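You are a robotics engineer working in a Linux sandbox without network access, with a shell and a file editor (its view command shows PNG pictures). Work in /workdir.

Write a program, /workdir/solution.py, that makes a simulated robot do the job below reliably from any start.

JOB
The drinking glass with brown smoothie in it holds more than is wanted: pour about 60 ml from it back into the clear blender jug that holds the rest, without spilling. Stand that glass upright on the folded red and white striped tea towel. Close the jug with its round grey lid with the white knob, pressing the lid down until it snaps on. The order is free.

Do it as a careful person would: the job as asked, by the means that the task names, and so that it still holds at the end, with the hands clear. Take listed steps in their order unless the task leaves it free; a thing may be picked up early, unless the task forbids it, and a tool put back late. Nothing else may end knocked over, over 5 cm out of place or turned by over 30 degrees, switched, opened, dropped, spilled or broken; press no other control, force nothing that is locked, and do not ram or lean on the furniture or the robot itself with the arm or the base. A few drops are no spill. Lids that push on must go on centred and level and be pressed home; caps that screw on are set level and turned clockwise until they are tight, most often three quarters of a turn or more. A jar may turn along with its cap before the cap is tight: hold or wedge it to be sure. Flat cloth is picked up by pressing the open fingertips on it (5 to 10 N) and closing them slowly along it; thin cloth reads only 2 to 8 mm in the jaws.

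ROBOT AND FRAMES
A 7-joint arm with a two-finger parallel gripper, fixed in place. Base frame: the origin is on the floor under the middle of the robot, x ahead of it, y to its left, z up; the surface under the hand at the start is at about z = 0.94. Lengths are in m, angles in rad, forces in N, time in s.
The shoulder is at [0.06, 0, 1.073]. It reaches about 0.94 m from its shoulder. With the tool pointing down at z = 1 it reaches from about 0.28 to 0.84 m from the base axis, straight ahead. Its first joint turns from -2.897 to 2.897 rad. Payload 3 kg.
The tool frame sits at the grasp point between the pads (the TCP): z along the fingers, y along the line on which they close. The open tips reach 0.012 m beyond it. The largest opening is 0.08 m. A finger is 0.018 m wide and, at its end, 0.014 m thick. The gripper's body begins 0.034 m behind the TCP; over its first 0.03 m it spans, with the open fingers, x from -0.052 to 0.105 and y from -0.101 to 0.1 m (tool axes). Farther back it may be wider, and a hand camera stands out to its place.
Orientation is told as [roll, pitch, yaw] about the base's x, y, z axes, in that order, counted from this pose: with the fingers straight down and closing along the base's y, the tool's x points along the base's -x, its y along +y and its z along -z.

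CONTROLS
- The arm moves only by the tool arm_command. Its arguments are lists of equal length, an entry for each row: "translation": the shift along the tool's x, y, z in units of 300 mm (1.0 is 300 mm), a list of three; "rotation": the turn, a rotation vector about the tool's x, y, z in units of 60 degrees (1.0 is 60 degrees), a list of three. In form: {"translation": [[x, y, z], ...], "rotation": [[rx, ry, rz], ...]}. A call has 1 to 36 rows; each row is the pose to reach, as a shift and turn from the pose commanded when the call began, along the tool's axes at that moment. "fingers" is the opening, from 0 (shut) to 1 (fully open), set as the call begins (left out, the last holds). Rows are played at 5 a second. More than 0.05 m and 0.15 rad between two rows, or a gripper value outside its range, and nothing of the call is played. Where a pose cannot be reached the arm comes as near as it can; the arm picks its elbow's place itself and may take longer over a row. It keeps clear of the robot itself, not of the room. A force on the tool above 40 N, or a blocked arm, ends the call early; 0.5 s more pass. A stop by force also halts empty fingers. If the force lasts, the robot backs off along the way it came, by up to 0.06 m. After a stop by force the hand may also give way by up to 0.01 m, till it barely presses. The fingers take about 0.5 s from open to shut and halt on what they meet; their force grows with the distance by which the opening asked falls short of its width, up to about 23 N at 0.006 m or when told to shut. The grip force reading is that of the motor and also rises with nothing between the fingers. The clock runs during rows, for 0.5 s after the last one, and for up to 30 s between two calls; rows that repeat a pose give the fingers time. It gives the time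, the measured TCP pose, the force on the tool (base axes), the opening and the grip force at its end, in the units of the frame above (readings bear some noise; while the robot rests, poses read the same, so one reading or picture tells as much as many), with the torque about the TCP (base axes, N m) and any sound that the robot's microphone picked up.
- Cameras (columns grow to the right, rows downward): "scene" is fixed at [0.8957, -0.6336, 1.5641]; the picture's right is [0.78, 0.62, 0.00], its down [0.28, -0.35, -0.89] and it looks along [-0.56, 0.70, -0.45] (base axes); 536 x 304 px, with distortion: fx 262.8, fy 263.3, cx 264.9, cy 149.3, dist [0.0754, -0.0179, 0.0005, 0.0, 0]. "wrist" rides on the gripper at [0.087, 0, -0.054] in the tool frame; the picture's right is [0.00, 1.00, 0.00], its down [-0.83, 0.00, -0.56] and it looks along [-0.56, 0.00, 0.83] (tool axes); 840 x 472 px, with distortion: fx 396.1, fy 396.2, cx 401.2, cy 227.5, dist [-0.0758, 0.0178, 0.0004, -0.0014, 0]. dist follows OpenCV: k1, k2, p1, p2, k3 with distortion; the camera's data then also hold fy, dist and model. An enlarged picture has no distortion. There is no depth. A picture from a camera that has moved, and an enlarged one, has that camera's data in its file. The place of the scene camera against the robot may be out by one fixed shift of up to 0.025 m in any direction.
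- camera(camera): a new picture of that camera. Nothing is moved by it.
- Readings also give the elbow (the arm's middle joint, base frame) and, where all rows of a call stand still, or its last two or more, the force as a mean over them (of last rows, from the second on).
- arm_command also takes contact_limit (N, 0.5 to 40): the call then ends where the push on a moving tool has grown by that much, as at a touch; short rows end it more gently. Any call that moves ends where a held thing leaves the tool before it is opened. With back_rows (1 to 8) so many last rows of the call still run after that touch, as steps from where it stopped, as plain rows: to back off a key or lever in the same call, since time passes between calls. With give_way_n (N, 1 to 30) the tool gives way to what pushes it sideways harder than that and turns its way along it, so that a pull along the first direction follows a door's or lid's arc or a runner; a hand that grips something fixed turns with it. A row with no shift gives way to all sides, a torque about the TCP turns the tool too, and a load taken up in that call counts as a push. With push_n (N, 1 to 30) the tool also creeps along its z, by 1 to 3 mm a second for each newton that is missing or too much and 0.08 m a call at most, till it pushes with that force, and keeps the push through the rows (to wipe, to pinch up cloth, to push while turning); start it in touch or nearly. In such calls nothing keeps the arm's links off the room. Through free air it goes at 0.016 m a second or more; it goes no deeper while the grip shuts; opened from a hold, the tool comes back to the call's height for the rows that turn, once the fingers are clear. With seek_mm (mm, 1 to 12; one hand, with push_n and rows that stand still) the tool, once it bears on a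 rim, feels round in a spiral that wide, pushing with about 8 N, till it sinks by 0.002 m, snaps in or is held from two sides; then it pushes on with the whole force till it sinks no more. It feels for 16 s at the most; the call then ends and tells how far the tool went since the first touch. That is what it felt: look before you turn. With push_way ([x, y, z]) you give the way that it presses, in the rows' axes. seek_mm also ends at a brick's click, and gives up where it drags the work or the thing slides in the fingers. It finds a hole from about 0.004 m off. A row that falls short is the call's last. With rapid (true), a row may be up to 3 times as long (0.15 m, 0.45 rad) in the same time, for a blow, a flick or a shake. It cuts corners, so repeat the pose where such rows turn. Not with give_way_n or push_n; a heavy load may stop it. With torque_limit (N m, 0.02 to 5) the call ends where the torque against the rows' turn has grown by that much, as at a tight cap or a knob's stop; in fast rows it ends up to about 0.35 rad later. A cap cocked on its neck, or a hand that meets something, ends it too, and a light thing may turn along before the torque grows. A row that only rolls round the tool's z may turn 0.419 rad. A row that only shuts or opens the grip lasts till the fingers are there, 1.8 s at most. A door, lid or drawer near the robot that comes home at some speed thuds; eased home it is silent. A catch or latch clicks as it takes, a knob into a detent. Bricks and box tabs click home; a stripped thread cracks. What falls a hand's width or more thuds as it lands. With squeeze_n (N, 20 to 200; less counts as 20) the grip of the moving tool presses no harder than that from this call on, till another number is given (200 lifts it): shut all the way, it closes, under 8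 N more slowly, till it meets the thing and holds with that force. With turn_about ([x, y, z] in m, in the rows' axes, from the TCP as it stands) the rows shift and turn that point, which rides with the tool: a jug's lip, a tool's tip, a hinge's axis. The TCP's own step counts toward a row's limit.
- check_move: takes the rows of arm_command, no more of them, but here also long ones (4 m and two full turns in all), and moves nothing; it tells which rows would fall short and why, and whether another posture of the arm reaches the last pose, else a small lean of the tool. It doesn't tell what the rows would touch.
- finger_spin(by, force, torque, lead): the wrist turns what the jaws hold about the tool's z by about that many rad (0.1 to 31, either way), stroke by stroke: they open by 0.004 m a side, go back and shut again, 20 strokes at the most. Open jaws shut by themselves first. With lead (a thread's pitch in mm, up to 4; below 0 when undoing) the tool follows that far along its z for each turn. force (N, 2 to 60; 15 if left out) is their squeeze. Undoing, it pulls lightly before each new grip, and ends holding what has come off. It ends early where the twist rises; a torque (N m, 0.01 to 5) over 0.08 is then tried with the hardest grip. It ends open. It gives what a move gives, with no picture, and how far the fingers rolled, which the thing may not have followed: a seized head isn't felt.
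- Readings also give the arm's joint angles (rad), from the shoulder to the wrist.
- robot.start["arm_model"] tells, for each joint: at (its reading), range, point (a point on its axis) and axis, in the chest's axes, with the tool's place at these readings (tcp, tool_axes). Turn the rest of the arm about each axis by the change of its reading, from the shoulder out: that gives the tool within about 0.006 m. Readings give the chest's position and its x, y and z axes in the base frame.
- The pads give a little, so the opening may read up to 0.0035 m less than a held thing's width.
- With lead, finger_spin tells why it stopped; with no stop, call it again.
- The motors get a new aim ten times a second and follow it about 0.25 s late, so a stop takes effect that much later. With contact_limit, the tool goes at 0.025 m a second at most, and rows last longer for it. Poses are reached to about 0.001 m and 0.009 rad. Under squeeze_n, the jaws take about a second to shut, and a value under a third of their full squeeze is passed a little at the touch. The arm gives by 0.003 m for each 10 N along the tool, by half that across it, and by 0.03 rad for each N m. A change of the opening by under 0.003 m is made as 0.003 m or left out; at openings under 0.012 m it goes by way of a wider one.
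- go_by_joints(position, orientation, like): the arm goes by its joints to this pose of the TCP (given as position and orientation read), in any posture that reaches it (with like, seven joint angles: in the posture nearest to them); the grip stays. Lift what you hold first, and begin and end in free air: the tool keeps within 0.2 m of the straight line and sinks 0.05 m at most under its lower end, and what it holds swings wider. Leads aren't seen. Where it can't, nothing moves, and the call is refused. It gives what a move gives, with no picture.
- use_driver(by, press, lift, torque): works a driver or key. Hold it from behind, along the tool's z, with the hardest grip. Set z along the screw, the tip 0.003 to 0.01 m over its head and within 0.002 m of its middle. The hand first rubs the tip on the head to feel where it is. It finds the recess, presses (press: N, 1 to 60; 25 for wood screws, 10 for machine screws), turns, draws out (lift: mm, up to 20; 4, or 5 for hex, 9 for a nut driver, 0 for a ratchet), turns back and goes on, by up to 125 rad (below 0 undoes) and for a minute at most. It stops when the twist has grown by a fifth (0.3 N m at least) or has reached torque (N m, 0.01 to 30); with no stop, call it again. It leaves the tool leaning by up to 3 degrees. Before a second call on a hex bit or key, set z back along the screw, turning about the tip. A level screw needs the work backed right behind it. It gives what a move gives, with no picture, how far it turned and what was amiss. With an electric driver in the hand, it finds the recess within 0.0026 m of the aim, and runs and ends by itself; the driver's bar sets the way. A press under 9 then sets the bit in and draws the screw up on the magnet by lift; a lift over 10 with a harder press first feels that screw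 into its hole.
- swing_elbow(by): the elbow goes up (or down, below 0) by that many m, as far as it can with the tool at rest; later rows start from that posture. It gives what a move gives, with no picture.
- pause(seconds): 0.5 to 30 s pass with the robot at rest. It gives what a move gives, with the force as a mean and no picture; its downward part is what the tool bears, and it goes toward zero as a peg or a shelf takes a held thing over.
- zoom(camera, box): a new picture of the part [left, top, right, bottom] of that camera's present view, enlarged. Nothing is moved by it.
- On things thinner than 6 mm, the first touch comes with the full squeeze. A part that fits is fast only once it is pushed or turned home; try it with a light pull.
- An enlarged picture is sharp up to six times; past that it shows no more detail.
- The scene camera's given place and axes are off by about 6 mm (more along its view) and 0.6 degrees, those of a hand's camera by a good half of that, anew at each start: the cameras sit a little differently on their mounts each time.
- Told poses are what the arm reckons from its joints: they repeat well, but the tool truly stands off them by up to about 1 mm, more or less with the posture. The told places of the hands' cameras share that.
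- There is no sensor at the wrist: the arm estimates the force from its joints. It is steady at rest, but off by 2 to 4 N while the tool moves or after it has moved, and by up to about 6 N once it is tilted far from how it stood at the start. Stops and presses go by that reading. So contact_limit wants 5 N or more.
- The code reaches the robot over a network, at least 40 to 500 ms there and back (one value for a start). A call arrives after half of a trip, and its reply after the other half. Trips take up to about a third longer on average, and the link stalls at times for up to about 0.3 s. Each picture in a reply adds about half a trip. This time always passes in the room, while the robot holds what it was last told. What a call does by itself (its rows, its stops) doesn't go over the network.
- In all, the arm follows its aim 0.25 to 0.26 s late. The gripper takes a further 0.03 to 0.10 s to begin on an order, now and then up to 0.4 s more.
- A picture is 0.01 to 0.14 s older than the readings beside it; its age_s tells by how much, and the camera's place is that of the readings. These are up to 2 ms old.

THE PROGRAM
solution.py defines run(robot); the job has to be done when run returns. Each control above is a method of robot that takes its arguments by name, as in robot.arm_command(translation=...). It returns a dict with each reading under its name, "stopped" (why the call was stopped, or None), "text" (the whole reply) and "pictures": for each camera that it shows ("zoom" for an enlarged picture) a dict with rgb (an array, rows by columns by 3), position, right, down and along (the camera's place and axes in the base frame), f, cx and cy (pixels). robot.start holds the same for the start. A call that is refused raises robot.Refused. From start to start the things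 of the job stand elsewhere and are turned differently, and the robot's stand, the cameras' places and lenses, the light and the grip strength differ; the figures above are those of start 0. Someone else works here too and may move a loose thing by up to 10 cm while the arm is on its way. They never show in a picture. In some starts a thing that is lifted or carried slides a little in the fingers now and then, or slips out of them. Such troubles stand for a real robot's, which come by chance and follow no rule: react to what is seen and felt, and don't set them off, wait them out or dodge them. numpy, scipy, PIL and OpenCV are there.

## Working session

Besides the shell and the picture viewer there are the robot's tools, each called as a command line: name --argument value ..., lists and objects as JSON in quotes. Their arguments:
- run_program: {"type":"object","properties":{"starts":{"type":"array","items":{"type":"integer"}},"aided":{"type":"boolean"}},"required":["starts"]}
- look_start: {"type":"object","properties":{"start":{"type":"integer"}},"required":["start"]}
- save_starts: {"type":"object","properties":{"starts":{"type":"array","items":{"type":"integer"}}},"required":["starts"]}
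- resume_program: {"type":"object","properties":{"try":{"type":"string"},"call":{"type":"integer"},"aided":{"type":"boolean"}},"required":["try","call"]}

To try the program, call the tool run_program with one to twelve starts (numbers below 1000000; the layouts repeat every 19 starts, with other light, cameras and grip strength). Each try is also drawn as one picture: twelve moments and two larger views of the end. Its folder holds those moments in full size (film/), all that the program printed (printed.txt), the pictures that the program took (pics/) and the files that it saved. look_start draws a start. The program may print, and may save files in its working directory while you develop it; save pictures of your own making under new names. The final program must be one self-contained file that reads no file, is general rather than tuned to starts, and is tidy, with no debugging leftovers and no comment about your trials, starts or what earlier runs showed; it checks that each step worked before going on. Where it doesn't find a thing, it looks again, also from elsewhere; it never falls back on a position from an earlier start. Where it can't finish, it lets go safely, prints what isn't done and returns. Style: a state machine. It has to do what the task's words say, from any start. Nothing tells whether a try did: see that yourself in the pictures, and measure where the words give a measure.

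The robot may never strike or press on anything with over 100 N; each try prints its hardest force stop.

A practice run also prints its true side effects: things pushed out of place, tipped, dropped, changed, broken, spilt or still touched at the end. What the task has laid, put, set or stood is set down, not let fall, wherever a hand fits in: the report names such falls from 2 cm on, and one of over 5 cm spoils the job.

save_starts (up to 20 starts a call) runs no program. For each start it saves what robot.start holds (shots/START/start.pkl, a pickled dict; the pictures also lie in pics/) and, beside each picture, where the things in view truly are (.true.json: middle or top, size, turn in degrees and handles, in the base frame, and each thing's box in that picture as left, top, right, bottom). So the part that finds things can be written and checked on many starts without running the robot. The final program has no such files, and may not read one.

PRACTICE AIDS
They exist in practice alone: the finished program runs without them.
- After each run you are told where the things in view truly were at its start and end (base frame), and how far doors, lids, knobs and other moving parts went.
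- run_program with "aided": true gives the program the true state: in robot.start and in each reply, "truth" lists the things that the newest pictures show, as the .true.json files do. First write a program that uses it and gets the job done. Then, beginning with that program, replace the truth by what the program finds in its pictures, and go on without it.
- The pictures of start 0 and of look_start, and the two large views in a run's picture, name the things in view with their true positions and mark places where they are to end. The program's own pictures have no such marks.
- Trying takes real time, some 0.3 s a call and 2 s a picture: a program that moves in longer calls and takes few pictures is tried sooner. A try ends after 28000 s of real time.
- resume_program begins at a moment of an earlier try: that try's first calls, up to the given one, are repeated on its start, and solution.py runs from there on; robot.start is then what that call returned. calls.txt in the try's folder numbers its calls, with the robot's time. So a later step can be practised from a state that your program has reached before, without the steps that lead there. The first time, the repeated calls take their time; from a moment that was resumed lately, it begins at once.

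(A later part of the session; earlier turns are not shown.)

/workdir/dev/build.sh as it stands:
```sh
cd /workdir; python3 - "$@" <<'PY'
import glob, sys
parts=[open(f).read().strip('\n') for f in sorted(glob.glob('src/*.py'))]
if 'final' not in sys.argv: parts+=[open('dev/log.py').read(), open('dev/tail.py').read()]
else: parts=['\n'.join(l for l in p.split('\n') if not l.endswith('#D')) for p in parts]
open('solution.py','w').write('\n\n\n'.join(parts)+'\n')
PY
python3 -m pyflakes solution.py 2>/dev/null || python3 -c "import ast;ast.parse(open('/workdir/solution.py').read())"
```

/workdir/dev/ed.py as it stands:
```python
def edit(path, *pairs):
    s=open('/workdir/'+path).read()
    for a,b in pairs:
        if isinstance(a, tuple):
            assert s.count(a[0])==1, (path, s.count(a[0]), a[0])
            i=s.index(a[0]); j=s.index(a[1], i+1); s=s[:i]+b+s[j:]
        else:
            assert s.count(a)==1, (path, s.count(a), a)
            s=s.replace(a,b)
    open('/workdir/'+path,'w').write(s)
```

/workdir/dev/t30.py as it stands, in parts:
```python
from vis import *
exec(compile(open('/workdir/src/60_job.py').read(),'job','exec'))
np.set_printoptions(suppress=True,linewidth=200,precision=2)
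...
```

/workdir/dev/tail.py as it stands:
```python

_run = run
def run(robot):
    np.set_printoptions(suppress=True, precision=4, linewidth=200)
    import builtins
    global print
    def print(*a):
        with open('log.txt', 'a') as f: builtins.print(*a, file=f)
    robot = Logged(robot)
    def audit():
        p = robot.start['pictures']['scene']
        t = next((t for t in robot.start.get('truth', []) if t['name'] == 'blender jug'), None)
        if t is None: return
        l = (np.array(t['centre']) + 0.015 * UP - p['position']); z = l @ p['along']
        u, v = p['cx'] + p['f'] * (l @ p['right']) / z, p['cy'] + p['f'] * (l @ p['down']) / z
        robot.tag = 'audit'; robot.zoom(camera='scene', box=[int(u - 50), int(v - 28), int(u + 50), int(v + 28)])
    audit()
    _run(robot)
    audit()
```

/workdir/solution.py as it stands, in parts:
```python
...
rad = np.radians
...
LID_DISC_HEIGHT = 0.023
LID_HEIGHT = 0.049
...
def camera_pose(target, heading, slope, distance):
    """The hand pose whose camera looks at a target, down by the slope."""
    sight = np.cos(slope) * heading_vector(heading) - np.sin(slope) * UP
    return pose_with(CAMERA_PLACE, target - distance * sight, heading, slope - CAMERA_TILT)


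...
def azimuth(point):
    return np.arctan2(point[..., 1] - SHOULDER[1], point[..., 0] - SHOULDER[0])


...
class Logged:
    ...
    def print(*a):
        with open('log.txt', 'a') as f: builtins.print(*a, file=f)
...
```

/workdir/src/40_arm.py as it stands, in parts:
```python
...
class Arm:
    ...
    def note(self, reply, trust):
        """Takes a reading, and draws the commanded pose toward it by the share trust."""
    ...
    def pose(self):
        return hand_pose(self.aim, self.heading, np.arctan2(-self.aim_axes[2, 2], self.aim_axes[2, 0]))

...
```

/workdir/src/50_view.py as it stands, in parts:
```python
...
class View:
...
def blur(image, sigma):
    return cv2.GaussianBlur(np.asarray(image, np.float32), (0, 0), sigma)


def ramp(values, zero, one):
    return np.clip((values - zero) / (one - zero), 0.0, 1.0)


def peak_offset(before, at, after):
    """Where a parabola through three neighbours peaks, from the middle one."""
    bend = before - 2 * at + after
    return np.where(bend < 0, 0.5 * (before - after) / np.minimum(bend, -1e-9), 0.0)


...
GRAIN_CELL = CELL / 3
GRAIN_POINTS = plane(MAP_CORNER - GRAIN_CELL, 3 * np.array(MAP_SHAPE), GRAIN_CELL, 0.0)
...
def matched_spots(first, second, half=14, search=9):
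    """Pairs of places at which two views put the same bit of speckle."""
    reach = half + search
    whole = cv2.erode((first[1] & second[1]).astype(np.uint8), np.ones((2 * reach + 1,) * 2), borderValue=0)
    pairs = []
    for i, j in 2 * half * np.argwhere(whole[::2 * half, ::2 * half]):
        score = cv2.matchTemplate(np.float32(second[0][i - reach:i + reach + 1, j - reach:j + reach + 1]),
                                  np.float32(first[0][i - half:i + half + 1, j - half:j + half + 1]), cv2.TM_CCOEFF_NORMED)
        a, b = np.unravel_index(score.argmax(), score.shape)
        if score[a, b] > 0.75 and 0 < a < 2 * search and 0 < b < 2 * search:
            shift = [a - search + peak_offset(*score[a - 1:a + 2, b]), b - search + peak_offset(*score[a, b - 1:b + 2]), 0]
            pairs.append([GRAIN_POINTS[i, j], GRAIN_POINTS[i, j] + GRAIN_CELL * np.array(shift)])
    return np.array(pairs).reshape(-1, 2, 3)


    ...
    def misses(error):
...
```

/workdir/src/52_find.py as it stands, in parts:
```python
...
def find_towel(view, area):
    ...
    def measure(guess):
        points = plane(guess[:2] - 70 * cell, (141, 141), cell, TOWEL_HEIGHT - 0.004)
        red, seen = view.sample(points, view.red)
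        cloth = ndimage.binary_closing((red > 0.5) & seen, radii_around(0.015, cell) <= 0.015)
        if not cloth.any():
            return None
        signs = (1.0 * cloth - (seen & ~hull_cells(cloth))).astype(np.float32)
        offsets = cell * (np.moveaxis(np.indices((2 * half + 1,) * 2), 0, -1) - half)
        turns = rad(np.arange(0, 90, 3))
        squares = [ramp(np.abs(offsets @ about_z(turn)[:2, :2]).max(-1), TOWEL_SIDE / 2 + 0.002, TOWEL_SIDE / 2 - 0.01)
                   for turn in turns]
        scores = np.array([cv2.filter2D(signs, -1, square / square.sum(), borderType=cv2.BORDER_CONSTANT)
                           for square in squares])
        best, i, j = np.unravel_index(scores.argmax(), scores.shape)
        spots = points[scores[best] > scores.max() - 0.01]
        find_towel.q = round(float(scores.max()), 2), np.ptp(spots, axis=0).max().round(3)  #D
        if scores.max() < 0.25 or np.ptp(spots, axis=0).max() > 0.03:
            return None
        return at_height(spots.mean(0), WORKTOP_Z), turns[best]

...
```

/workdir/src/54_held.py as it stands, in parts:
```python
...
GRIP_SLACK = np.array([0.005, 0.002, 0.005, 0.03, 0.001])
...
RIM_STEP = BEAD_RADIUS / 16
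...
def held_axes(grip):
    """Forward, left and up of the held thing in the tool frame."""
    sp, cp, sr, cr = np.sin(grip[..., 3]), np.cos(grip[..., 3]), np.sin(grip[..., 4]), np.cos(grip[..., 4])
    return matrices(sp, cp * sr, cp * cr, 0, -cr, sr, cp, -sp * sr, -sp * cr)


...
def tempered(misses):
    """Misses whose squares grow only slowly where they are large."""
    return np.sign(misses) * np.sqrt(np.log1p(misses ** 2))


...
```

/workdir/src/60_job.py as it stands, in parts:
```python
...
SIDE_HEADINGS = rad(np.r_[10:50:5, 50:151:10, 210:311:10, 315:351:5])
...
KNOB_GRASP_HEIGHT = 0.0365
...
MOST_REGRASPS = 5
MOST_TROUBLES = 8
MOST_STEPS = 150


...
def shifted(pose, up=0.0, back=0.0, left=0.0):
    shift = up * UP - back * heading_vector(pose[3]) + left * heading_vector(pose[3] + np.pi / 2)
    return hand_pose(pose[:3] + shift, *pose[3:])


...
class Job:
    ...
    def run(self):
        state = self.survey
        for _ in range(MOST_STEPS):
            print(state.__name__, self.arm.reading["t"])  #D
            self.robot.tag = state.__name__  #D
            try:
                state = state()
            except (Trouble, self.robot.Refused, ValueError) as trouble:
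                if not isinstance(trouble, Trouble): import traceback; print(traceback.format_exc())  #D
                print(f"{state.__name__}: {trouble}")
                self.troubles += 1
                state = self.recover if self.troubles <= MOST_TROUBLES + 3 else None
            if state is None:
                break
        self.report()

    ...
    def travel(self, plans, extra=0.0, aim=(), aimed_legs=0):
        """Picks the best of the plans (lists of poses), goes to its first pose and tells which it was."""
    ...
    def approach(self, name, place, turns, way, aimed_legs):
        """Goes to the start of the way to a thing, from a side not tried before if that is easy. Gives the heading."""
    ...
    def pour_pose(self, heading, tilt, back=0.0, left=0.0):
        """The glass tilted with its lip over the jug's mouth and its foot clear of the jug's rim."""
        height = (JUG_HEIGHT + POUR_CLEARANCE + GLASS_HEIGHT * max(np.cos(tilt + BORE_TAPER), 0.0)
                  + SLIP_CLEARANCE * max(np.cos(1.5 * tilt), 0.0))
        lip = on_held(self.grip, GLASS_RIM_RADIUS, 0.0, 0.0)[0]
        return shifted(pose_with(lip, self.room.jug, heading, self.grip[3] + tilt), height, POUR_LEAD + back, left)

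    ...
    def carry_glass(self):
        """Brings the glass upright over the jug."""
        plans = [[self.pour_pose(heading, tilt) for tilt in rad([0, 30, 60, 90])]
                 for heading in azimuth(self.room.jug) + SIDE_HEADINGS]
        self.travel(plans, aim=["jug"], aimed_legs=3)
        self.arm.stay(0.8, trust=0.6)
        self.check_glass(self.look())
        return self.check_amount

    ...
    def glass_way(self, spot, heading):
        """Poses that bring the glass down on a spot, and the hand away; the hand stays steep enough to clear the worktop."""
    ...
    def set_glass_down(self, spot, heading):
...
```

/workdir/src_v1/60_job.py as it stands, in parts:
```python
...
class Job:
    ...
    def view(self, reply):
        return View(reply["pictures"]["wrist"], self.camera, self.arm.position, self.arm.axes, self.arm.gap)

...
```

```bash
cd /workdir; sh dev/build.sh final; python3 - <<'EOF'
import ast, re, collections
src = open('solution.py').read(); tree = ast.parse(src)
words = collections.Counter(re.findall(r'[A-Za-z_]\w*', src))
for n in ast.walk(tree):
    if isinstance(n, (ast.FunctionDef, ast.ClassDef)) and words[n.name] < 2: print('unused def', n.name)
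    if isinstance(n, ast.Attribute) and isinstance(n.ctx, ast.Store) and words[n.attr] < 2: print('unused attr', n.attr)
for n in tree.body:
    if isinstance(n, ast.Assign):
        for t in n.targets:
            if isinstance(t, ast.Name) and words[t.id] < 2: print('unused const', t.id)
for f in ast.walk(tree):
    if isinstance(f, ast.FunctionDef):
        st = {n.id for n in ast.walk(f) if isinstance(n, ast.Name) and isinstance(n.ctx, ast.Store)} | {a.arg for a in f.args.args}
        ld = {n.id for n in ast.walk(f) if isinstance(n, ast.Name) and isinstance(n.ctx, ast.Load)}
        if st - ld - {'_', 'self'}: print('unused local', f.name, st - ld - {'_', 'self'})
for i, l in enumerate(src.split('\n'), 1):
    if len(l) > 120: print(i, len(l), l.strip()[:150])
print(len(src.split('\n')), [l for l in src.split('\n') if 'print(' in l or '.q' in l or '#D' in l])
EOF
```

```text
unused local find_towel {'j', 'i'}
unused local measure {'j', 'i'}
408 121 self.note(self.robot.go_by_joints(position=pose[:3].tolist(), orientation=angles.tolist(), like=joints), 1.0)
489 122 return ramp(warmth, 0.12, 0.36) * ramp(warmth, 1.4, 1.1) * ramp(off_hue, 0.08, 0.03) * ramp(self.grey, 0.35, 0.05)
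590 123 return np.rint(np.clip(32 * speckle / np.sqrt(blur(speckle ** 2, 3.0) + 1e-4), -127, 127) * seen).astype(np.int8), seen
600 123 np.float32(first[0][i - half:i + half + 1, j - half:j + half + 1]), cv2.TM_CCOEFF_NORMED)
603 123 shift = [a - search + peak_offset(*score[a - 1:a + 2, b]), b - search + peak_offset(*score[a, b - 1:b + 2]), 0]
721 134 disc, knob, beyond = (foot + LID_DISC_HEIGHT, 0.04, 0.064), (foot + LID_HEIGHT, 0.0, 0.018), (foot + LID_DISC_HEIGHT, 0.08, 0.095)
966 124 """Tries all small changes of a grip, in ever finer steps, for the best lie on the rim. Gives the grip and its score."""
976 128 columns = np.clip(np.rint(changes @ levers.T / RIM_STEP).astype(int) + response.shape[1] // 2, 0, response.shape[1] - 1)
993 125 eye, local = ((view.position - view.tcp) @ view.tool - grip[:3]) @ held_axes(grip), (points - grip[:3]) @ held_axes(grip)
1060 137 grip = least_squares(lambda grip: np.r_[tempered(rim(grip) / 0.00015), (grip - rough) / GRIP_SLACK], rough, x_scale=GRIP_SLACK).x
1080 121 """Where the lid is, as a grip, from the outline of its disc; None where that is not seen near the place expected."""
1095 125 grip = least_squares(lambda grip: np.r_[tempered(misses(grip) * weight / (span / 8)), (grip - expected) / slack],
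1260 123 """Ways to a goal, three poses each: straight, by way of the travel height, and by way of a place to turn the wrist."""
1358 121 self.travel([[camera_pose(point, azimuth(point) + heading, rad(slope), distance)] for heading, slope in choices],
1372 123 """Goes to the first two poses on the way to a thing and looks from each, until it stays put. Gives the heading."""
1420 125 missing = [name for name in ("glass", "towel", "lid") if getattr(room, name) is None] + ([] if jug_seen else ["jug"])
1432 124 """Looks into the open jug near a place for where it stands, its level and its handle. Tells whether it is there."""
1497 121 """Reads anew how the glass sits in the hand, and its volume. The tapered glass parts the fingers as it sinks."""
1571 125 """One careful tip, to the tilt at which the glass holds no more than it should; a large one stops a little short."""
1597 125 """Poses that bring the glass down on a spot, and the hand away; the hand stays steep enough to clear the worktop."""
1695 129 return [shifted(foot, *stop) for stop in ((0.22 - 0.4 * room.lid_foot, -0.03), (0.1, 0.0), (KNOB_GRASP_HEIGHT, 0.0))]
1758 121 """Loosens the grip and presses the fingertips on the lid, which also frees pads wedged under the knob's brim."""
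1824 128 self.set_glass_down(spot, self.approach("towel", spot, SIDE_HEADINGS, lambda heading: self.glass_way(spot, heading), 6))
1844 ['        changes = step * np.linalg.solve(np.linalg.qr(stiffness)[1], trials.T).T', '                print(f"{state.__name__}: {trouble}")', '        print(f"Poured about {amount:.0f} ml.", "Not done: " + ", ".join(left) + "." if left else "The job is done.")']
```

```bash
cd /workdir; python3 - <<'EOF'
import sys; sys.path.insert(0,'dev')
from ed import edit
edit('src/40_arm.py',
('''            self.note(self.robot.go_by_joints(position=pose[:3].tolist(), orientation=angles.tolist(), like=joints), 1.0)
''','''            reply = self.robot.go_by_joints(position=pose[:3].tolist(), orientation=angles.tolist(), like=joints)
            self.note(reply, 1.0)
'''))
edit('src/50_view.py',
('''        return ramp(warmth, 0.12, 0.36) * ramp(warmth, 1.4, 1.1) * ramp(off_hue, 0.08, 0.03) * ramp(self.grey, 0.35, 0.05)
''','''        tinted = ramp(warmth, 0.12, 0.36) * ramp(warmth, 1.4, 1.1) * ramp(off_hue, 0.08, 0.03)
        return tinted * ramp(self.grey, 0.35, 0.05)
'''),
('''    return np.rint(np.clip(32 * speckle / np.sqrt(blur(speckle ** 2, 3.0) + 1e-4), -127, 127) * seen).astype(np.int8), seen
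''','''    speckle *= seen * (32 / np.sqrt(blur(speckle ** 2, 3.0) + 1e-4))
    return np.rint(np.clip(speckle, -127, 127)).astype(np.int8), seen
'''),
('''        score = cv2.matchTemplate(np.float32(second[0][i - reach:i + reach + 1, j - reach:j + reach + 1]),
                                  np.float32(first[0][i - half:i + half + 1, j - half:j + half + 1]), cv2.TM_CCOEFF_NORMED)
''','''        window = np.float32(second[0][i - reach:i + reach + 1, j - reach:j + reach + 1])
        patch = np.float32(first[0][i - half:i + half + 1, j - half:j + half + 1])
        score = cv2.matchTemplate(window, patch, cv2.TM_CCOEFF_NORMED)
'''),
('''            shift = [a - search + peak_offset(*score[a - 1:a + 2, b]), b - search + peak_offset(*score[a, b - 1:b + 2]), 0]
            pairs.append([GRAIN_POINTS[i, j], GRAIN_POINTS[i, j] + GRAIN_CELL * np.array(shift)])
''','''            peak = np.array([a + peak_offset(*score[a - 1:a + 2, b]), b + peak_offset(*score[a, b - 1:b + 2])])
            pairs.append([GRAIN_POINTS[i, j], GRAIN_POINTS[i, j] + GRAIN_CELL * np.r_[peak - search, 0.0]])
'''))
edit('src/52_find.py',
('''    disc, knob, beyond = (foot + LID_DISC_HEIGHT, 0.04, 0.064), (foot + LID_HEIGHT, 0.0, 0.018), (foot + LID_DISC_HEIGHT, 0.08, 0.095)
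''','''    disc, beyond = (foot + LID_DISC_HEIGHT, 0.04, 0.064), (foot + LID_DISC_HEIGHT, 0.08, 0.095)
    knob = (foot + LID_HEIGHT, 0.0, 0.018)
'''),
('''        best, i, j = np.unravel_index(scores.argmax(), scores.shape)
''','''        best = scores.max((1, 2)).argmax()
'''))
edit('src/54_held.py',
('''"""Tries all small changes of a grip, in ever finer steps, for the best lie on the rim. Gives the grip and its score."""''',
 '''"""Tries small changes of a grip, in ever finer steps, for the best lie on the rim. Gives it and its score."""'''),
('''        columns = np.clip(np.rint(changes @ levers.T / RIM_STEP).astype(int) + response.shape[1] // 2, 0, response.shape[1] - 1)
''','''        width = response.shape[1]
        columns = np.clip(np.rint(changes @ levers.T / RIM_STEP).astype(int) + width // 2, 0, width - 1)
'''),
('''    eye, local = ((view.position - view.tcp) @ view.tool - grip[:3]) @ held_axes(grip), (points - grip[:3]) @ held_axes(grip)
''','''    eye = ((view.position - view.tcp) @ view.tool - grip[:3]) @ held_axes(grip)
    local = (points - grip[:3]) @ held_axes(grip)
'''),
('''        grip = least_squares(lambda grip: np.r_[tempered(rim(grip) / 0.00015), (grip - rough) / GRIP_SLACK], rough, x_scale=GRIP_SLACK).x
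''','''        grip = least_squares(lambda grip: np.r_[tempered(rim(grip) / 0.00015), (grip - rough) / GRIP_SLACK],
                             rough, x_scale=GRIP_SLACK).x
'''),
('''"""Where the lid is, as a grip, from the outline of its disc; None where that is not seen near the place expected."""''',
 '''"""Where the lid is, as a grip, from the outline of its disc; None if that is not near the place expected."""'''),
('''            grip = least_squares(lambda grip: np.r_[tempered(misses(grip) * weight / (span / 8)), (grip - expected) / slack],
                                 grip, x_scale=slack).x
''','''            grip = least_squares(
                lambda grip: np.r_[tempered(misses(grip) * weight / (span / 8)), (grip - expected) / slack],
                grip, x_scale=slack).x
'''))
edit('src/60_job.py',
('''"""Ways to a goal, three poses each: straight, by way of the travel height, and by way of a place to turn the wrist."""''',
 '''"""Ways to a goal, three poses each: straight, by the travel height, and by a place to turn the wrist."""'''),
('''MOST_TROUBLES = 8
''','''MOST_TROUBLES = 8
SPARE_TROUBLES = 3  # on top of those, only to get what is held set down
'''),
('''MOST_TROUBLES + 3 else''','''MOST_TROUBLES + SPARE_TROUBLES else'''),
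('''(Trouble, self.robot.Refused, ValueError)''','''(Trouble, self.robot.Refused, ValueError, cv2.error)'''),
('''        self.travel([[camera_pose(point, azimuth(point) + heading, rad(slope), distance)] for heading, slope in choices],
''','''        self.travel([[camera_pose(point, azimuth(point) + turn, rad(slope), distance)] for turn, slope in choices],
'''),
('''"""Goes to the first two poses on the way to a thing and looks from each, until it stays put. Gives the heading."""''',
 '''"""Looks from the first two poses on the way to a thing, until it stays put. Gives the heading."""'''),
('''        missing = [name for name in ("glass", "towel", "lid") if getattr(room, name) is None] + ([] if jug_seen else ["jug"])
''','''        missing = [name for name in ("glass", "towel", "lid") if getattr(room, name) is None]
        missing += [] if jug_seen else ["jug"]
'''),
('''"""Looks into the open jug near a place for where it stands, its level and its handle. Tells whether it is there."""''',
 '''"""Looks into the open jug for its place, its level and its handle. Tells whether it is near the guess."""'''),
('''"""Reads anew how the glass sits in the hand, and its volume. The tapered glass parts the fingers as it sinks."""''',
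 '''"""Reads anew how the glass sits in the hand, and its volume. Its taper parts the fingers as it sinks."""'''),
('''"""One careful tip, to the tilt at which the glass holds no more than it should; a large one stops a little short."""''',
 '''"""One careful tip, to the tilt at which the glass holds what it should; a large one stops a little short."""'''),
('''"""Poses that bring the glass down on a spot, and the hand away; the hand stays steep enough to clear the worktop."""''',
 '''"""Poses that bring the glass down on a spot and the hand away, steep enough to clear the worktop."""'''),
('''            return [shifted(foot, *stop) for stop in ((0.22 - 0.4 * room.lid_foot, -0.03), (0.1, 0.0), (KNOB_GRASP_HEIGHT, 0.0))]
''','''            stops = ((0.22 - 0.4 * room.lid_foot, -0.03), (0.1, 0.0), (KNOB_GRASP_HEIGHT, 0.0))
            return [shifted(foot, *stop) for stop in stops]
'''),
('''"""Loosens the grip and presses the fingertips on the lid, which also frees pads wedged under the knob's brim."""''',
 '''"""Loosens the grip and presses the fingertips on the lid, which also frees the pads from the knob's brim."""'''),
('''        self.set_glass_down(spot, self.approach("towel", spot, SIDE_HEADINGS, lambda heading: self.glass_way(spot, heading), 6))
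''','''        heading = self.approach("towel", spot, SIDE_HEADINGS, lambda heading: self.glass_way(spot, heading), 6)
        self.set_glass_down(spot, heading)
'''))
EOF
python3 dev/mem.py 030_start88 | tr '\n' '|' | cut -c1-1500; echo; sh dev/build.sh final; awk 'length>120' solution.py; sh dev/build.sh
```

```text
start          anon 3 file 7 peak 11  cpu 0.0|import         anon 57 file 49 peak 107  cpu 0.6|views          anon 85 file 51 peak 137  cpu 0.8|calibrate      anon 94 file 57 peak 180  cpu 6.0|[ 0.00496  0.00341  0.00431 -0.00694 -0.00085  0.00403] [144. 130. 118.]|bare           anon 124 file 57 peak 194  cpu 8.1|148253|find           anon 129 file 58 peak 217  cpu 14.4|[0.87049075 0.00962264 0.94      ] [ 0.57907611 -0.2713103   0.94      ] [0.2915 0.1205 0.94  ]|clutter        anon 115 file 58 peak 202  cpu 15.6|[array([0.57 , 0.185, 0.94 ])]|jug            anon 121 file 58 peak 199  cpu 16.3|clutter2       anon 121 file 58 peak 216  cpu 21.3|[56163, 54199, 52405, 51210, 51235, 1263, 34876, 2452]|del            anon 121 file 58 peak 180  cpu 21.3|(array([ 0.05179678,  0.00089125, -0.00069123,  0.14362378,  0.00042823]), None)|held           anon 130 file 59 peak 190  cpu 22.3|(array([0.04863861, 0.00452208, 0.00202127, 0.19576147, 0.00185322]), None)|held wide      anon 130 file 59 peak 190  cpu 23.4|[0.45200063 0.24245276 0.94      ]|glimpse        anon 130 file 59 peak 190  cpu 23.4|[ 0.90475981 -0.03730825  0.94      ]|glass          anon 141 file 59 peak 200  cpu 23.8|(array([ 0.30000001, -0.17075001,  0.94      ]), np.float64(0.05235987755982989))|towel          anon 141 file 59 peak 200  cpu 23.9|
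```

run_program --starts '[89,90,91,92,93,94,95,96,97,98,99,107]'

```text
start 89: the program ran to its end; ended at 248 s after 126 calls; force stops 0; side effects: none; picture: runs/032_start89/film.png
truly, at the start (base frame, m): patterned glass middle [0.79, -0.166, 0.997], turned -85.0 degrees; blender jug middle [0.346, 0.173, 1.063], turned 29.0 degrees; folded tea towel middle [0.374, -0.184, 0.948], turned -81.0 degrees
truly, at the end (base frame, m): patterned glass middle [0.374, -0.184, 1.013], turned -21.0 degrees; blender jug middle [0.346, 0.173, 1.063], turned 29.0 degrees; folded tea towel middle [0.374, -0.184, 0.948], turned -81.0 degrees; blender lid middle [0.366, 0.184, 1.199], turned 8.0 degrees; spinach leaf middle [0.568, -0.374, 0.959], turned 21.0 degrees; spinach leaf middle [0.493, -0.413, 0.96], turned -101.0 degrees
truly, parts that move: drive coupling turns from 0 (shut) to 360 (open) degrees: 0 at the start, 0 to 0 on the way, 0 at the end; blender speed dial turns from 0 (shut) to 135 (open) degrees: 0 at the start, 0 to 0 on the way, 0 at the end; pulse button slides from 0 (shut) to 4 (open) mm: -0 at the start, -0 to -0 on the way, -0 at the end

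start 90: the program ran to its end; ended at 224 s after 133 calls; force stops 0; side effects: none; picture: runs/032_start90/film.png
truly, at the start (base frame, m): patterned glass middle [0.909, -0.321, 0.997], turned 8.0 degrees; blender jug middle [0.388, 0.227, 1.063], turned 133.0 degrees; folded tea towel middle [0.594, -0.083, 0.948], turned 61.0 degrees
truly, at the end (base frame, m): patterned glass middle [0.594, -0.084, 1.013], turned 67.0 degrees; blender jug middle [0.388, 0.227, 1.063], turned 133.0 degrees; folded tea towel middle [0.596, -0.086, 0.948], turned 62.0 degrees; blender lid middle [0.372, 0.244, 1.199], turned 20.0 degrees; spinach leaf middle [0.568, -0.424, 0.959], turned 21.0 degrees
truly, parts that move: kitchen light dimmer knob turns from 0 (shut) to 270 (open) degrees: 270 at the start, 270 to 270 on the way, 270 at the end; drive coupling turns from 0 (shut) to 360 (open) degrees: 0 at the start, 0 to 0 on the way, 0 at the end; blender speed dial turns from 0 (shut) to 135 (open) degrees: 0 at the start, 0 to 0 on the way, 0 at the end; pulse button slides from 0 (shut) to 4 (open) mm: -0 at the start, -0 to -0 on the way, -0 at the end

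start 91: the program ran to its end; ended at 291 s after 161 calls; force stops 0; side effects: none; picture: runs/032_start91/film.png
truly, at the start (base frame, m): patterned glass middle [0.807, 0.081, 0.997], turned 114.0 degrees; blender jug middle [0.615, 0.381, 1.063], turned -101.0 degrees; folded tea towel middle [0.38, 0.096, 0.948], turned 58.0 degrees
truly, at the end (base frame, m): patterned glass middle [0.379, 0.096, 1.013], turned -174.0 degrees; blender jug middle [0.615, 0.381, 1.063], turned -101.0 degrees; folded tea towel middle [0.38, 0.096, 0.948], turned 57.0 degrees; blender lid middle [0.611, 0.358, 1.199], turned 60.0 degrees
truly, parts that move: drive coupling turns from 0 (shut) to 360 (open) degrees: 0 at the start, 0 to 0 on the way, 0 at the end; blender speed dial turns from 0 (shut) to 135 (open) degrees: 0 at the start, 0 to 0 on the way, 0 at the end; pulse button slides from 0 (shut) to 4 (open) mm: -0 at the start, -0 to -0 on the way, -0 at the end

start 92: the program ran to its end; ended at 221 s after 130 calls; force stops 0; side effects: none; picture: runs/032_start92/film.png
truly, at the start (base frame, m): patterned glass middle [0.603, -0.117, 0.997], turned -91.0 degrees; blender jug middle [0.452, 0.253, 1.063], turned 145.0 degrees; folded tea towel middle [0.277, -0.249, 0.948], turned -54.0 degrees
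truly, at the end (base frame, m): patterned glass middle [0.278, -0.247, 1.013], turned -37.0 degrees; blender jug middle [0.452, 0.253, 1.063], turned 145.0 degrees; folded tea towel middle [0.277, -0.249, 0.948], turned -54.0 degrees; spinach leaf middle [0.493, -0.463, 0.96], turned -101.0 degrees
truly, parts that move: kitchen light dimmer knob turns from 0 (shut) to 270 (open) degrees: 270 at the start, 270 to 270 on the way, 270 at the end; drive coupling turns from 0 (shut) to 360 (open) degrees: 0 at the start, 0 to 0 on the way, 0 at the end; blender speed dial turns from 0 (shut) to 135 (open) degrees: 0 at the start, 0 to 0 on the way, 0 at the end; pulse button slides from 0 (shut) to 4 (open) mm: -0 at the start, -0 to -0 on the way, -0 at the end

start 93: the program ran to its end; ended at 232 s after 127 calls; force stops 0; side effects: none; picture: runs/032_start93/film.png
truly, at the start (base frame, m): patterned glass middle [0.835, 0.082, 0.997], turned 131.0 degrees; blender jug middle [0.364, 0.233, 1.063], turned -119.0 degrees; folded tea towel middle [0.389, -0.077, 0.948], turned 83.0 degrees
truly, at the end (base frame, m): patterned glass middle [0.387, -0.075, 1.013], turned 147.0 degrees; blender jug middle [0.363, 0.235, 1.063], turned -119.0 degrees; folded tea towel middle [0.389, -0.077, 0.948], turned 83.0 degrees; blender lid middle [0.352, 0.214, 1.199], turned 38.0 degrees
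truly, parts that move: kitchen light dimmer knob turns from 0 (shut) to 270 (open) degrees: 270 at the start, 270 to 270 on the way, 270 at the end; drive coupling turns from 0 (shut) to 360 (open) degrees: 0 at the start, 0 to 0 on the way, 0 at the end; blender speed dial turns from 0 (shut) to 135 (open) degrees: 0 at the start, 0 to 0 on the way, 0 at the end; pulse button slides from 0 (shut) to 4 (open) mm: -0 at the start, -0 to -0 on the way, -0 at the end

start 94: the program ran to its end; ended at 248 s after 127 calls; force stops 0; side effects: none; picture: runs/032_start94/film.png
truly, at the start (base frame, m): patterned glass middle [0.866, -0.156, 0.997], turned -57.0 degrees; blender jug middle [0.541, 0.259, 1.063], turned 137.0 degrees; folded tea towel middle [0.565, -0.126, 0.948], turned -127.0 degrees
truly, at the end (base frame, m): patterned glass middle [0.568, -0.128, 1.013], turned -20.0 degrees; blender jug middle [0.541, 0.257, 1.063], turned 137.0 degrees; folded tea towel middle [0.565, -0.126, 0.948], turned -127.0 degrees; spinach leaf middle [0.568, -0.424, 0.959], turned 21.0 degrees
truly, parts that move: kitchen light dimmer knob turns from 0 (shut) to 270 (open) degrees: 270 at the start, 270 to 270 on the way, 270 at the end; drive coupling turns from 0 (shut) to 360 (open) degrees: 0 at the start, 0 to 0 on the way, 0 at the end; blender speed dial turns from 0 (shut) to 135 (open) degrees: 0 at the start, 0 to 0 on the way, 0 at the end; pulse button slides from 0 (shut) to 4 (open) mm: -0 at the start, -0 to -0 on the way, -0 at the end

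start 95: the program ran to its end; ended at 257 s after 126 calls; force stops 0; side effects: none; picture: runs/032_start95/film.png
truly, at the start (base frame, m): patterned glass middle [0.73, -0.153, 0.997], turned 69.0 degrees; blender jug middle [0.546, 0.227, 1.063], turned -81.0 degrees; folded tea towel middle [0.445, -0.024, 0.948], turned -146.0 degrees
truly, at the end (base frame, m): patterned glass middle [0.444, -0.024, 1.013], turned 128.0 degrees; blender jug middle [0.546, 0.227, 1.063], turned -81.0 degrees; folded tea towel middle [0.445, -0.024, 0.948], turned -146.0 degrees; blender lid middle [0.55, 0.204, 1.2], turned 19.0 degrees
truly, parts that move: drive coupling turns from 0 (shut) to 360 (open) degrees: 0 at the start, 0 to 0 on the way, 0 at the end; blender speed dial turns from 0 (shut) to 135 (open) degrees: 0 at the start, 0 to 0 on the way, 0 at the end; pulse button slides from 0 (shut) to 4 (open) mm: -0 at the start, -0 to -0 on the way, -0 at the end

start 96: the program ran to its end; ended at 217 s after 126 calls; force stops 0; side effects: none; picture: runs/032_start96/film.png
truly, at the start (base frame, m): patterned glass middle [0.761, -0.256, 0.997], turned 23.0 degrees; blender jug middle [0.369, 0.252, 1.063], turned 75.0 degrees; folded tea towel middle [0.403, -0.044, 0.948], turned 78.0 degrees
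truly, at the end (base frame, m): patterned glass middle [0.406, -0.039, 1.013], turned 92.0 degrees; blender jug middle [0.369, 0.252, 1.063], turned 75.0 degrees; folded tea towel middle [0.403, -0.043, 0.948], turned 78.0 degrees; blender lid middle [0.375, 0.274, 1.199], turned 23.0 degrees
truly, parts that move: kitchen light dimmer knob turns from 0 (shut) to 270 (open) degrees: 270 at the start, 270 to 270 on the way, 270 at the end; drive coupling turns from 0 (shut) to 360 (open) degrees: 0 at the start, 0 to 0 on the way, 0 at the end; blender speed dial turns from 0 (shut) to 135 (open) degrees: 0 at the start, 0 to 0 on the way, 0 at the end; pulse button slides from 0 (shut) to 4 (open) mm: -0 at the start, -0 to -0 on the way, -0 at the end

start 97: the program ran to its end; ended at 231 s after 129 calls; force stops 0; side effects: none; picture: runs/032_start97/film.png
truly, at the start (base frame, m): patterned glass middle [0.887, -0.204, 0.997], turned 75.0 degrees; blender jug middle [0.486, 0.262, 1.063], turned -11.0 degrees; folded tea towel middle [0.573, -0.045, 0.948], turned 5.0 degrees
truly, at the end (base frame, m): patterned glass middle [0.575, -0.045, 1.013], turned 114.0 degrees; blender jug middle [0.486, 0.262, 1.063], turned -11.0 degrees; folded tea towel middle [0.573, -0.045, 0.948], turned 5.0 degrees; blender lid middle [0.509, 0.258, 1.199], turned 28.0 degrees; spinach leaf middle [0.568, -0.374, 0.959], turned 21.0 degrees
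truly, parts that move: drive coupling turns from 0 (shut) to 360 (open) degrees: 0 at the start, 0 to 0 on the way, 0 at the end; blender speed dial turns from 0 (shut) to 135 (open) degrees: 0 at the start, 0 to 0 on the way, 0 at the end; pulse button slides from 0 (shut) to 4 (open) mm: -0 at the start, -0 to -0 on the way, -0 at the end

start 98: the program ran to its end; ended at 227 s after 129 calls; force stops 0; side effects: none; picture: runs/032_start98/film.png
truly, at the start (base frame, m): patterned glass middle [0.863, -0.095, 0.997], turned -165.0 degrees; blender jug middle [0.625, 0.287, 1.063], turned -92.0 degrees; folded tea towel middle [0.677, -0.016, 0.948], turned -80.0 degrees
truly, at the end (base frame, m): patterned glass middle [0.678, -0.016, 1.013], turned -132.0 degrees; blender jug middle [0.625, 0.287, 1.063], turned -92.0 degrees; folded tea towel middle [0.677, -0.016, 0.948], turned -80.0 degrees; blender lid middle [0.624, 0.264, 1.199], turned 55.0 degrees
truly, parts that move: drive coupling turns from 0 (shut) to 360 (open) degrees: 0 at the start, 0 to 0 on the way, 0 at the end; blender speed dial turns from 0 (shut) to 135 (open) degrees: 0 at the start, 0 to 0 on the way, 0 at the end; pulse button slides from 0 (shut) to 4 (open) mm: -0 at the start, -0 to -0 on the way, -0 at the end

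start 99: the program ran to its end; ended at 373 s after 205 calls; force stops 0; side effects: none; picture: runs/032_start99/film.png
truly, at the start (base frame, m): patterned glass middle [0.643, -0.038, 0.997], turned 58.0 degrees; blender jug middle [0.435, 0.225, 1.063], turned 133.0 degrees; folded tea towel middle [0.294, -0.213, 0.948], turned -114.0 degrees
truly, at the end (base frame, m): patterned glass middle [0.294, -0.214, 1.013], turned 80.0 degrees; blender jug middle [0.435, 0.228, 1.063], turned 133.0 degrees; folded tea towel middle [0.294, -0.213, 0.948], turned -114.0 degrees; spinach leaf middle [0.493, -0.463, 0.96], turned -101.0 degrees
truly, parts that move: kitchen light dimmer knob turns from 0 (shut) to 270 (open) degrees: 270 at the start, 270 to 270 on the way, 270 at the end; drive coupling turns from 0 (shut) to 360 (open) degrees: 0 at the start, 0 to 0 on the way, 0 at the end; blender speed dial turns from 0 (shut) to 135 (open) degrees: 0 at the start, 0 to 0 on the way, 0 at the end; pulse button slides from 0 (shut) to 4 (open) mm: -0 at the start, -0 to -0 on the way, -0 at the end

start 107: the program ran to its end; ended at 247 s after 128 calls; force stops 0; side effects: none; picture: runs/032_start107/film.png
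truly, at the start (base frame, m): patterned glass middle [0.872, 0.012, 0.997], turned 35.0 degrees; blender jug middle [0.547, 0.181, 1.063], turned 17.0 degrees; folded tea towel middle [0.288, 0.119, 0.948], turned 123.0 degrees
truly, at the end (base frame, m): patterned glass middle [0.292, 0.123, 1.013], turned 103.0 degrees; blender jug middle [0.547, 0.181, 1.063], turned 17.0 degrees; folded tea towel middle [0.288, 0.119, 0.948], turned 123.0 degrees; blender lid middle [0.569, 0.188, 1.2], turned 18.0 degrees
truly, parts that move: drive coupling turns from 0 (shut) to 360 (open) degrees: 0 at the start, 0 to 0 on the way, 0 at the end; blender speed dial turns from 0 (shut) to 135 (open) degrees: 0 at the start, 0 to 0 on the way, 0 at the end; pulse button slides from 0 (shut) to 4 (open) mm: -0 at the start, -0 to -0 on the way, -0 at the end
```

```bash
cd /workdir; sed -n '/^take_glass/,/^recover/p' runs/032_start99/log.txt | head -24 | cut -c1-140; n=$(grep -n "reach" runs/032_start99/trace.txt | head -1 | cut -d: -f1); sed -n "$((n-7)),$((n+4))p" runs/032_start99/trace.txt | cut -c1-330; echo; sed -n '/^take_glass/,/^stand_glass/p' runs/032_start91/log.txt | grep -E 'grip|POUR|^[a-z]' | cut -c1-100
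```

```text
take_glass 72.3
   route 54 0 0.51 75.0
   glass [ 0.6435 -0.0382  0.94  ] 0.0004
   glass [ 0.6436 -0.0386  0.94  ] 0.0004
   grip [52.5  1.4 -3.6] [14.5  0.1] 0.0744 True tilt 0.4 V 87.2 (0.7, 0.7, 0.64, 14.3)
   grip [52.6  1.5 -3.5] [14.5  0.1] 0.0744 True tilt 0.7 V 87.0 (0.57, 0.57, 0.74, 14.4)
carry_glass 93.1
   route 104 2 1.76 146.0
   grip [52.7  0.7 -4.6] [14.3  0.2] 0.0744 True tilt 0.4 V 87.6 (0.77, 0.77, 0.71, 14.3)
check_amount 103.8
pour 103.8
pour: a move ended early (out of reach)
recover 105.6
take_glass 212.3
   route 144 0 2.58 235.0
   glass [ 0.2949 -0.2132  0.94  ] 0.0004
   glass [ 0.2951 -0.2122  0.94  ] 0.0011
   grip [53.1 -0.3 -3.6] [14.5  0. ] 0.0741 True tilt 0.6 V 87.6 (0.73, 0.73, 0.68, 14.7)
   grip [53.3 -0.3 -3.6] [14.2 -0.1] 0.0741 True tilt 0.1 V 86.2 (0.75, 0.75, 0.68, 14.5)
carry_glass 235.2
   route 194 2 1.56 319.0
   grip [53.3  0.5 -2.5] [14.5 -0. ] 0.0741 True tilt 0.4 V 87.0 (0.61, 0.61, 0.62, 14.6)
check_amount 247.2
pour 247.2
arm_command n=8 {'fingers': 0.0, 'squeeze_n': 20} t=90.2 p=[0.6381, -0.0463, 1.0005] F=[1.0, -1.0, 1.5] gap=0.0744 q=[-0.527, 0.236, 0.162, 2.225, 1.559, 1.213, 0.709]  
picture 20 take_glass
arm_command n=9 {} t=93.1 p=[0.6381, -0.046, 1.1495] F=[1.8, 0.4, -1.8] gap=0.0744 q=[-0.524, -0.016, 0.145, 2.18, 1.48, 1.269, 1.011]  
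picture 21 take_glass
arm_command n=34 {} t=102.3 p=[0.4911, 0.2318, 1.3069] F=[0.9, -1.6, -2.7] gap=0.0744 q=[-0.075, 0.654, 0.546, 0.913, 0.834, 2.656, 1.236]  
arm_command n=4 {} t=103.8 p=[0.4912, 0.2318, 1.3068] F=[0.9, -1.6, -2.8] gap=0.0744 q=[-0.075, 0.653, 0.546, 0.913, 0.834, 2.656, 1.236]  
picture 22 carry_glass
arm_command n=13 {} t=105.6 p=[0.513, 0.2302, 1.3095] F=[0.9, -1.7, -4.2] gap=0.0744 q=[0.044, 0.92, 0.635, 0.414, 0.808, 2.754, 1.457]   | out of reach, approached as far as the arm can: row 3 (row 3: the arm is stretched; short by 0.005 m and 0.035 rad)
arm_command n=2 {} t=106.7 p=[0.5132, 0.2303, 1.3095] F=[0.8, -1.2, -4.1] gap=0.0744 q=[0.042, 0.92, 0.634, 0.414, 0.806, 2.754, 1.457]  
arm_command n=5 {} t=108.3 p=[0.5131, 0.2306, 1.3099] F=[-0.5, -2.0, -5.7] gap=0.0744 q=[-0.066, 0.878, 0.757, 0.625, 0.808, 2.688, 1.484]  
arm_command n=31 {} t=115.7 p=[0.3132, -0.3407, 1.1672] F=[0.9, -0.6, -2.2] gap=0.0744 q=[-1.325, 0.36, 0.215, 1.553, 0.459, 2.471, 0.52]  
arm_command n=8 {} t=117.9 p=[0.3132, -0.3411, 1.1674] F=[-0.8, -0.2, -3.0] gap=0.0744 q=[-1.297, 0.15, 0.209, 1.684, 0.319, 2.19, 0.421]  

take_glass 77.5
   grip [53.7  0.1 -3.7] [14.1  0.3] 0.0742 True tilt 0.3 V 103.5 (0.66, 0.66, 0.69, 14.1)
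   grip [26.8 -1.3  9. ] [8.4 0.6] 0.0791 True tilt 5.5 V 97.7 (0.49, 0.44, 0.49, 7.9)
   grip [27.3 -0.9  8.3] [8.1 0.8] 0.0791 True tilt 2.0 V 98.6 (0.47, 0.47, 0.44, 7.8)
take_glass 115.9
   grip [52.9 -0.1 -5.3] [14.4 -0.1] 0.0742 True tilt 0.4 V 103.6 (0.75, 0.75, 0.64, 14.3)
   grip [52.9  0.2 -5.4] [14.5 -0.2] 0.0742 True tilt 0.5 V 102.7 (0.66, 0.66, 0.73, 14.5)
carry_glass 131.8
   grip [53.3 -0.4 -4.8] [14.5 -0.1] 0.0742 True tilt 0.3 V 103.1 (0.68, 0.68, 0.69, 14.8)
check_amount 139.6
pour 139.6
   grip [52.9 -0.1 -4.9] [14.8 -0. ] 0.0742 True tilt 44.8 V 104.2 (0.74, 0.74, 0.82, 15.1)
   grip [53.2 -0.  -4.6] [15.  0.] 0.0742 True tilt 59.1 V None (0.73, 0.73)
   grip [54.1 -0.  -6.3] [17.2 -0. ] 0.0742 True tilt 73.1 V None (0.71, 0.34)
   grip [53.3 -0.3 -6.1] [17.5 -0.1] 0.0742 True tilt 11.6 V 59.4 (0.61, 0.61, 0.76, 17.6)
   grip [53.5 -0.4 -6.1] [17.3 -0. ] 0.0742 True tilt 0.4 V 59.5 (0.71, 0.71, 0.74, 17.7)
   POUR from 103.1 aim 44.4 reached 73.11 expected 57.7 left 59.4 extra lag 0.3 poured 43.5
check_amount 167.3
pour 167.3
   grip [53.7 -0.8 -6.5] [17.7 -0. ] 0.0742 True tilt 44.8 V 60.8 (0.78, 0.78, 0.72, 17.9)
   grip [54.  -0.2 -6.4] [17.8 -0. ] 0.0742 True tilt 66.0 V None (0.77, 0.77)
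   grip [54.1 -0.2 -6.2] [17.2  0. ] 0.0742 True tilt 76.2 V None (0.73, 0.73)
   grip [53.5 -0.5 -6.2] [17.7 -0.1] 0.0742 True tilt 11.9 V 41.2 (0.63, 0.63, 0.75, 17.8)
   grip [53.7 -0.1 -6.2] [17.4 -0. ] 0.0742 True tilt 0.3 V 41.8 (0.71, 0.71, 0.74, 17.8)
   POUR from 59.5 aim 44.2 reached 76.19 expected 42.0 left 41.8 extra lag 0.27 poured 61.1
check_amount 192.7
stand_glass 192.7
```

```bash
cd /workdir; python3 - <<'EOF'
import sys; sys.path.insert(0,'dev')
from ed import edit
edit('src/60_job.py',
('''        """Brings the glass upright over the jug."""
        plans = [[self.pour_pose(heading, tilt) for tilt in rad([0, 30, 60, 90])]
                 for heading in azimuth(self.room.jug) + SIDE_HEADINGS]
        self.travel(plans, aim=["jug"], aimed_legs=3)
''','''        """Brings the glass upright over the jug, from a side on which it can be tipped with reach to spare."""
        stops = ((0, 0.0), (10, 0.03), (35, 0.03), (60, 0.02), (90, 0.0))
        plans = [[self.pour_pose(heading, rad(tilt), back) for tilt, back in stops]
                 for heading in azimuth(self.room.jug) + SIDE_HEADINGS]
        self.travel(plans, aim=["jug"], aimed_legs=len(stops) - 1)
'''))
EOF
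sh dev/build.sh final; cp solution.py dev/final_a.py; grep -c '#D' solution.py; wc -l solution.py
```

```text
0
1857 solution.py
```

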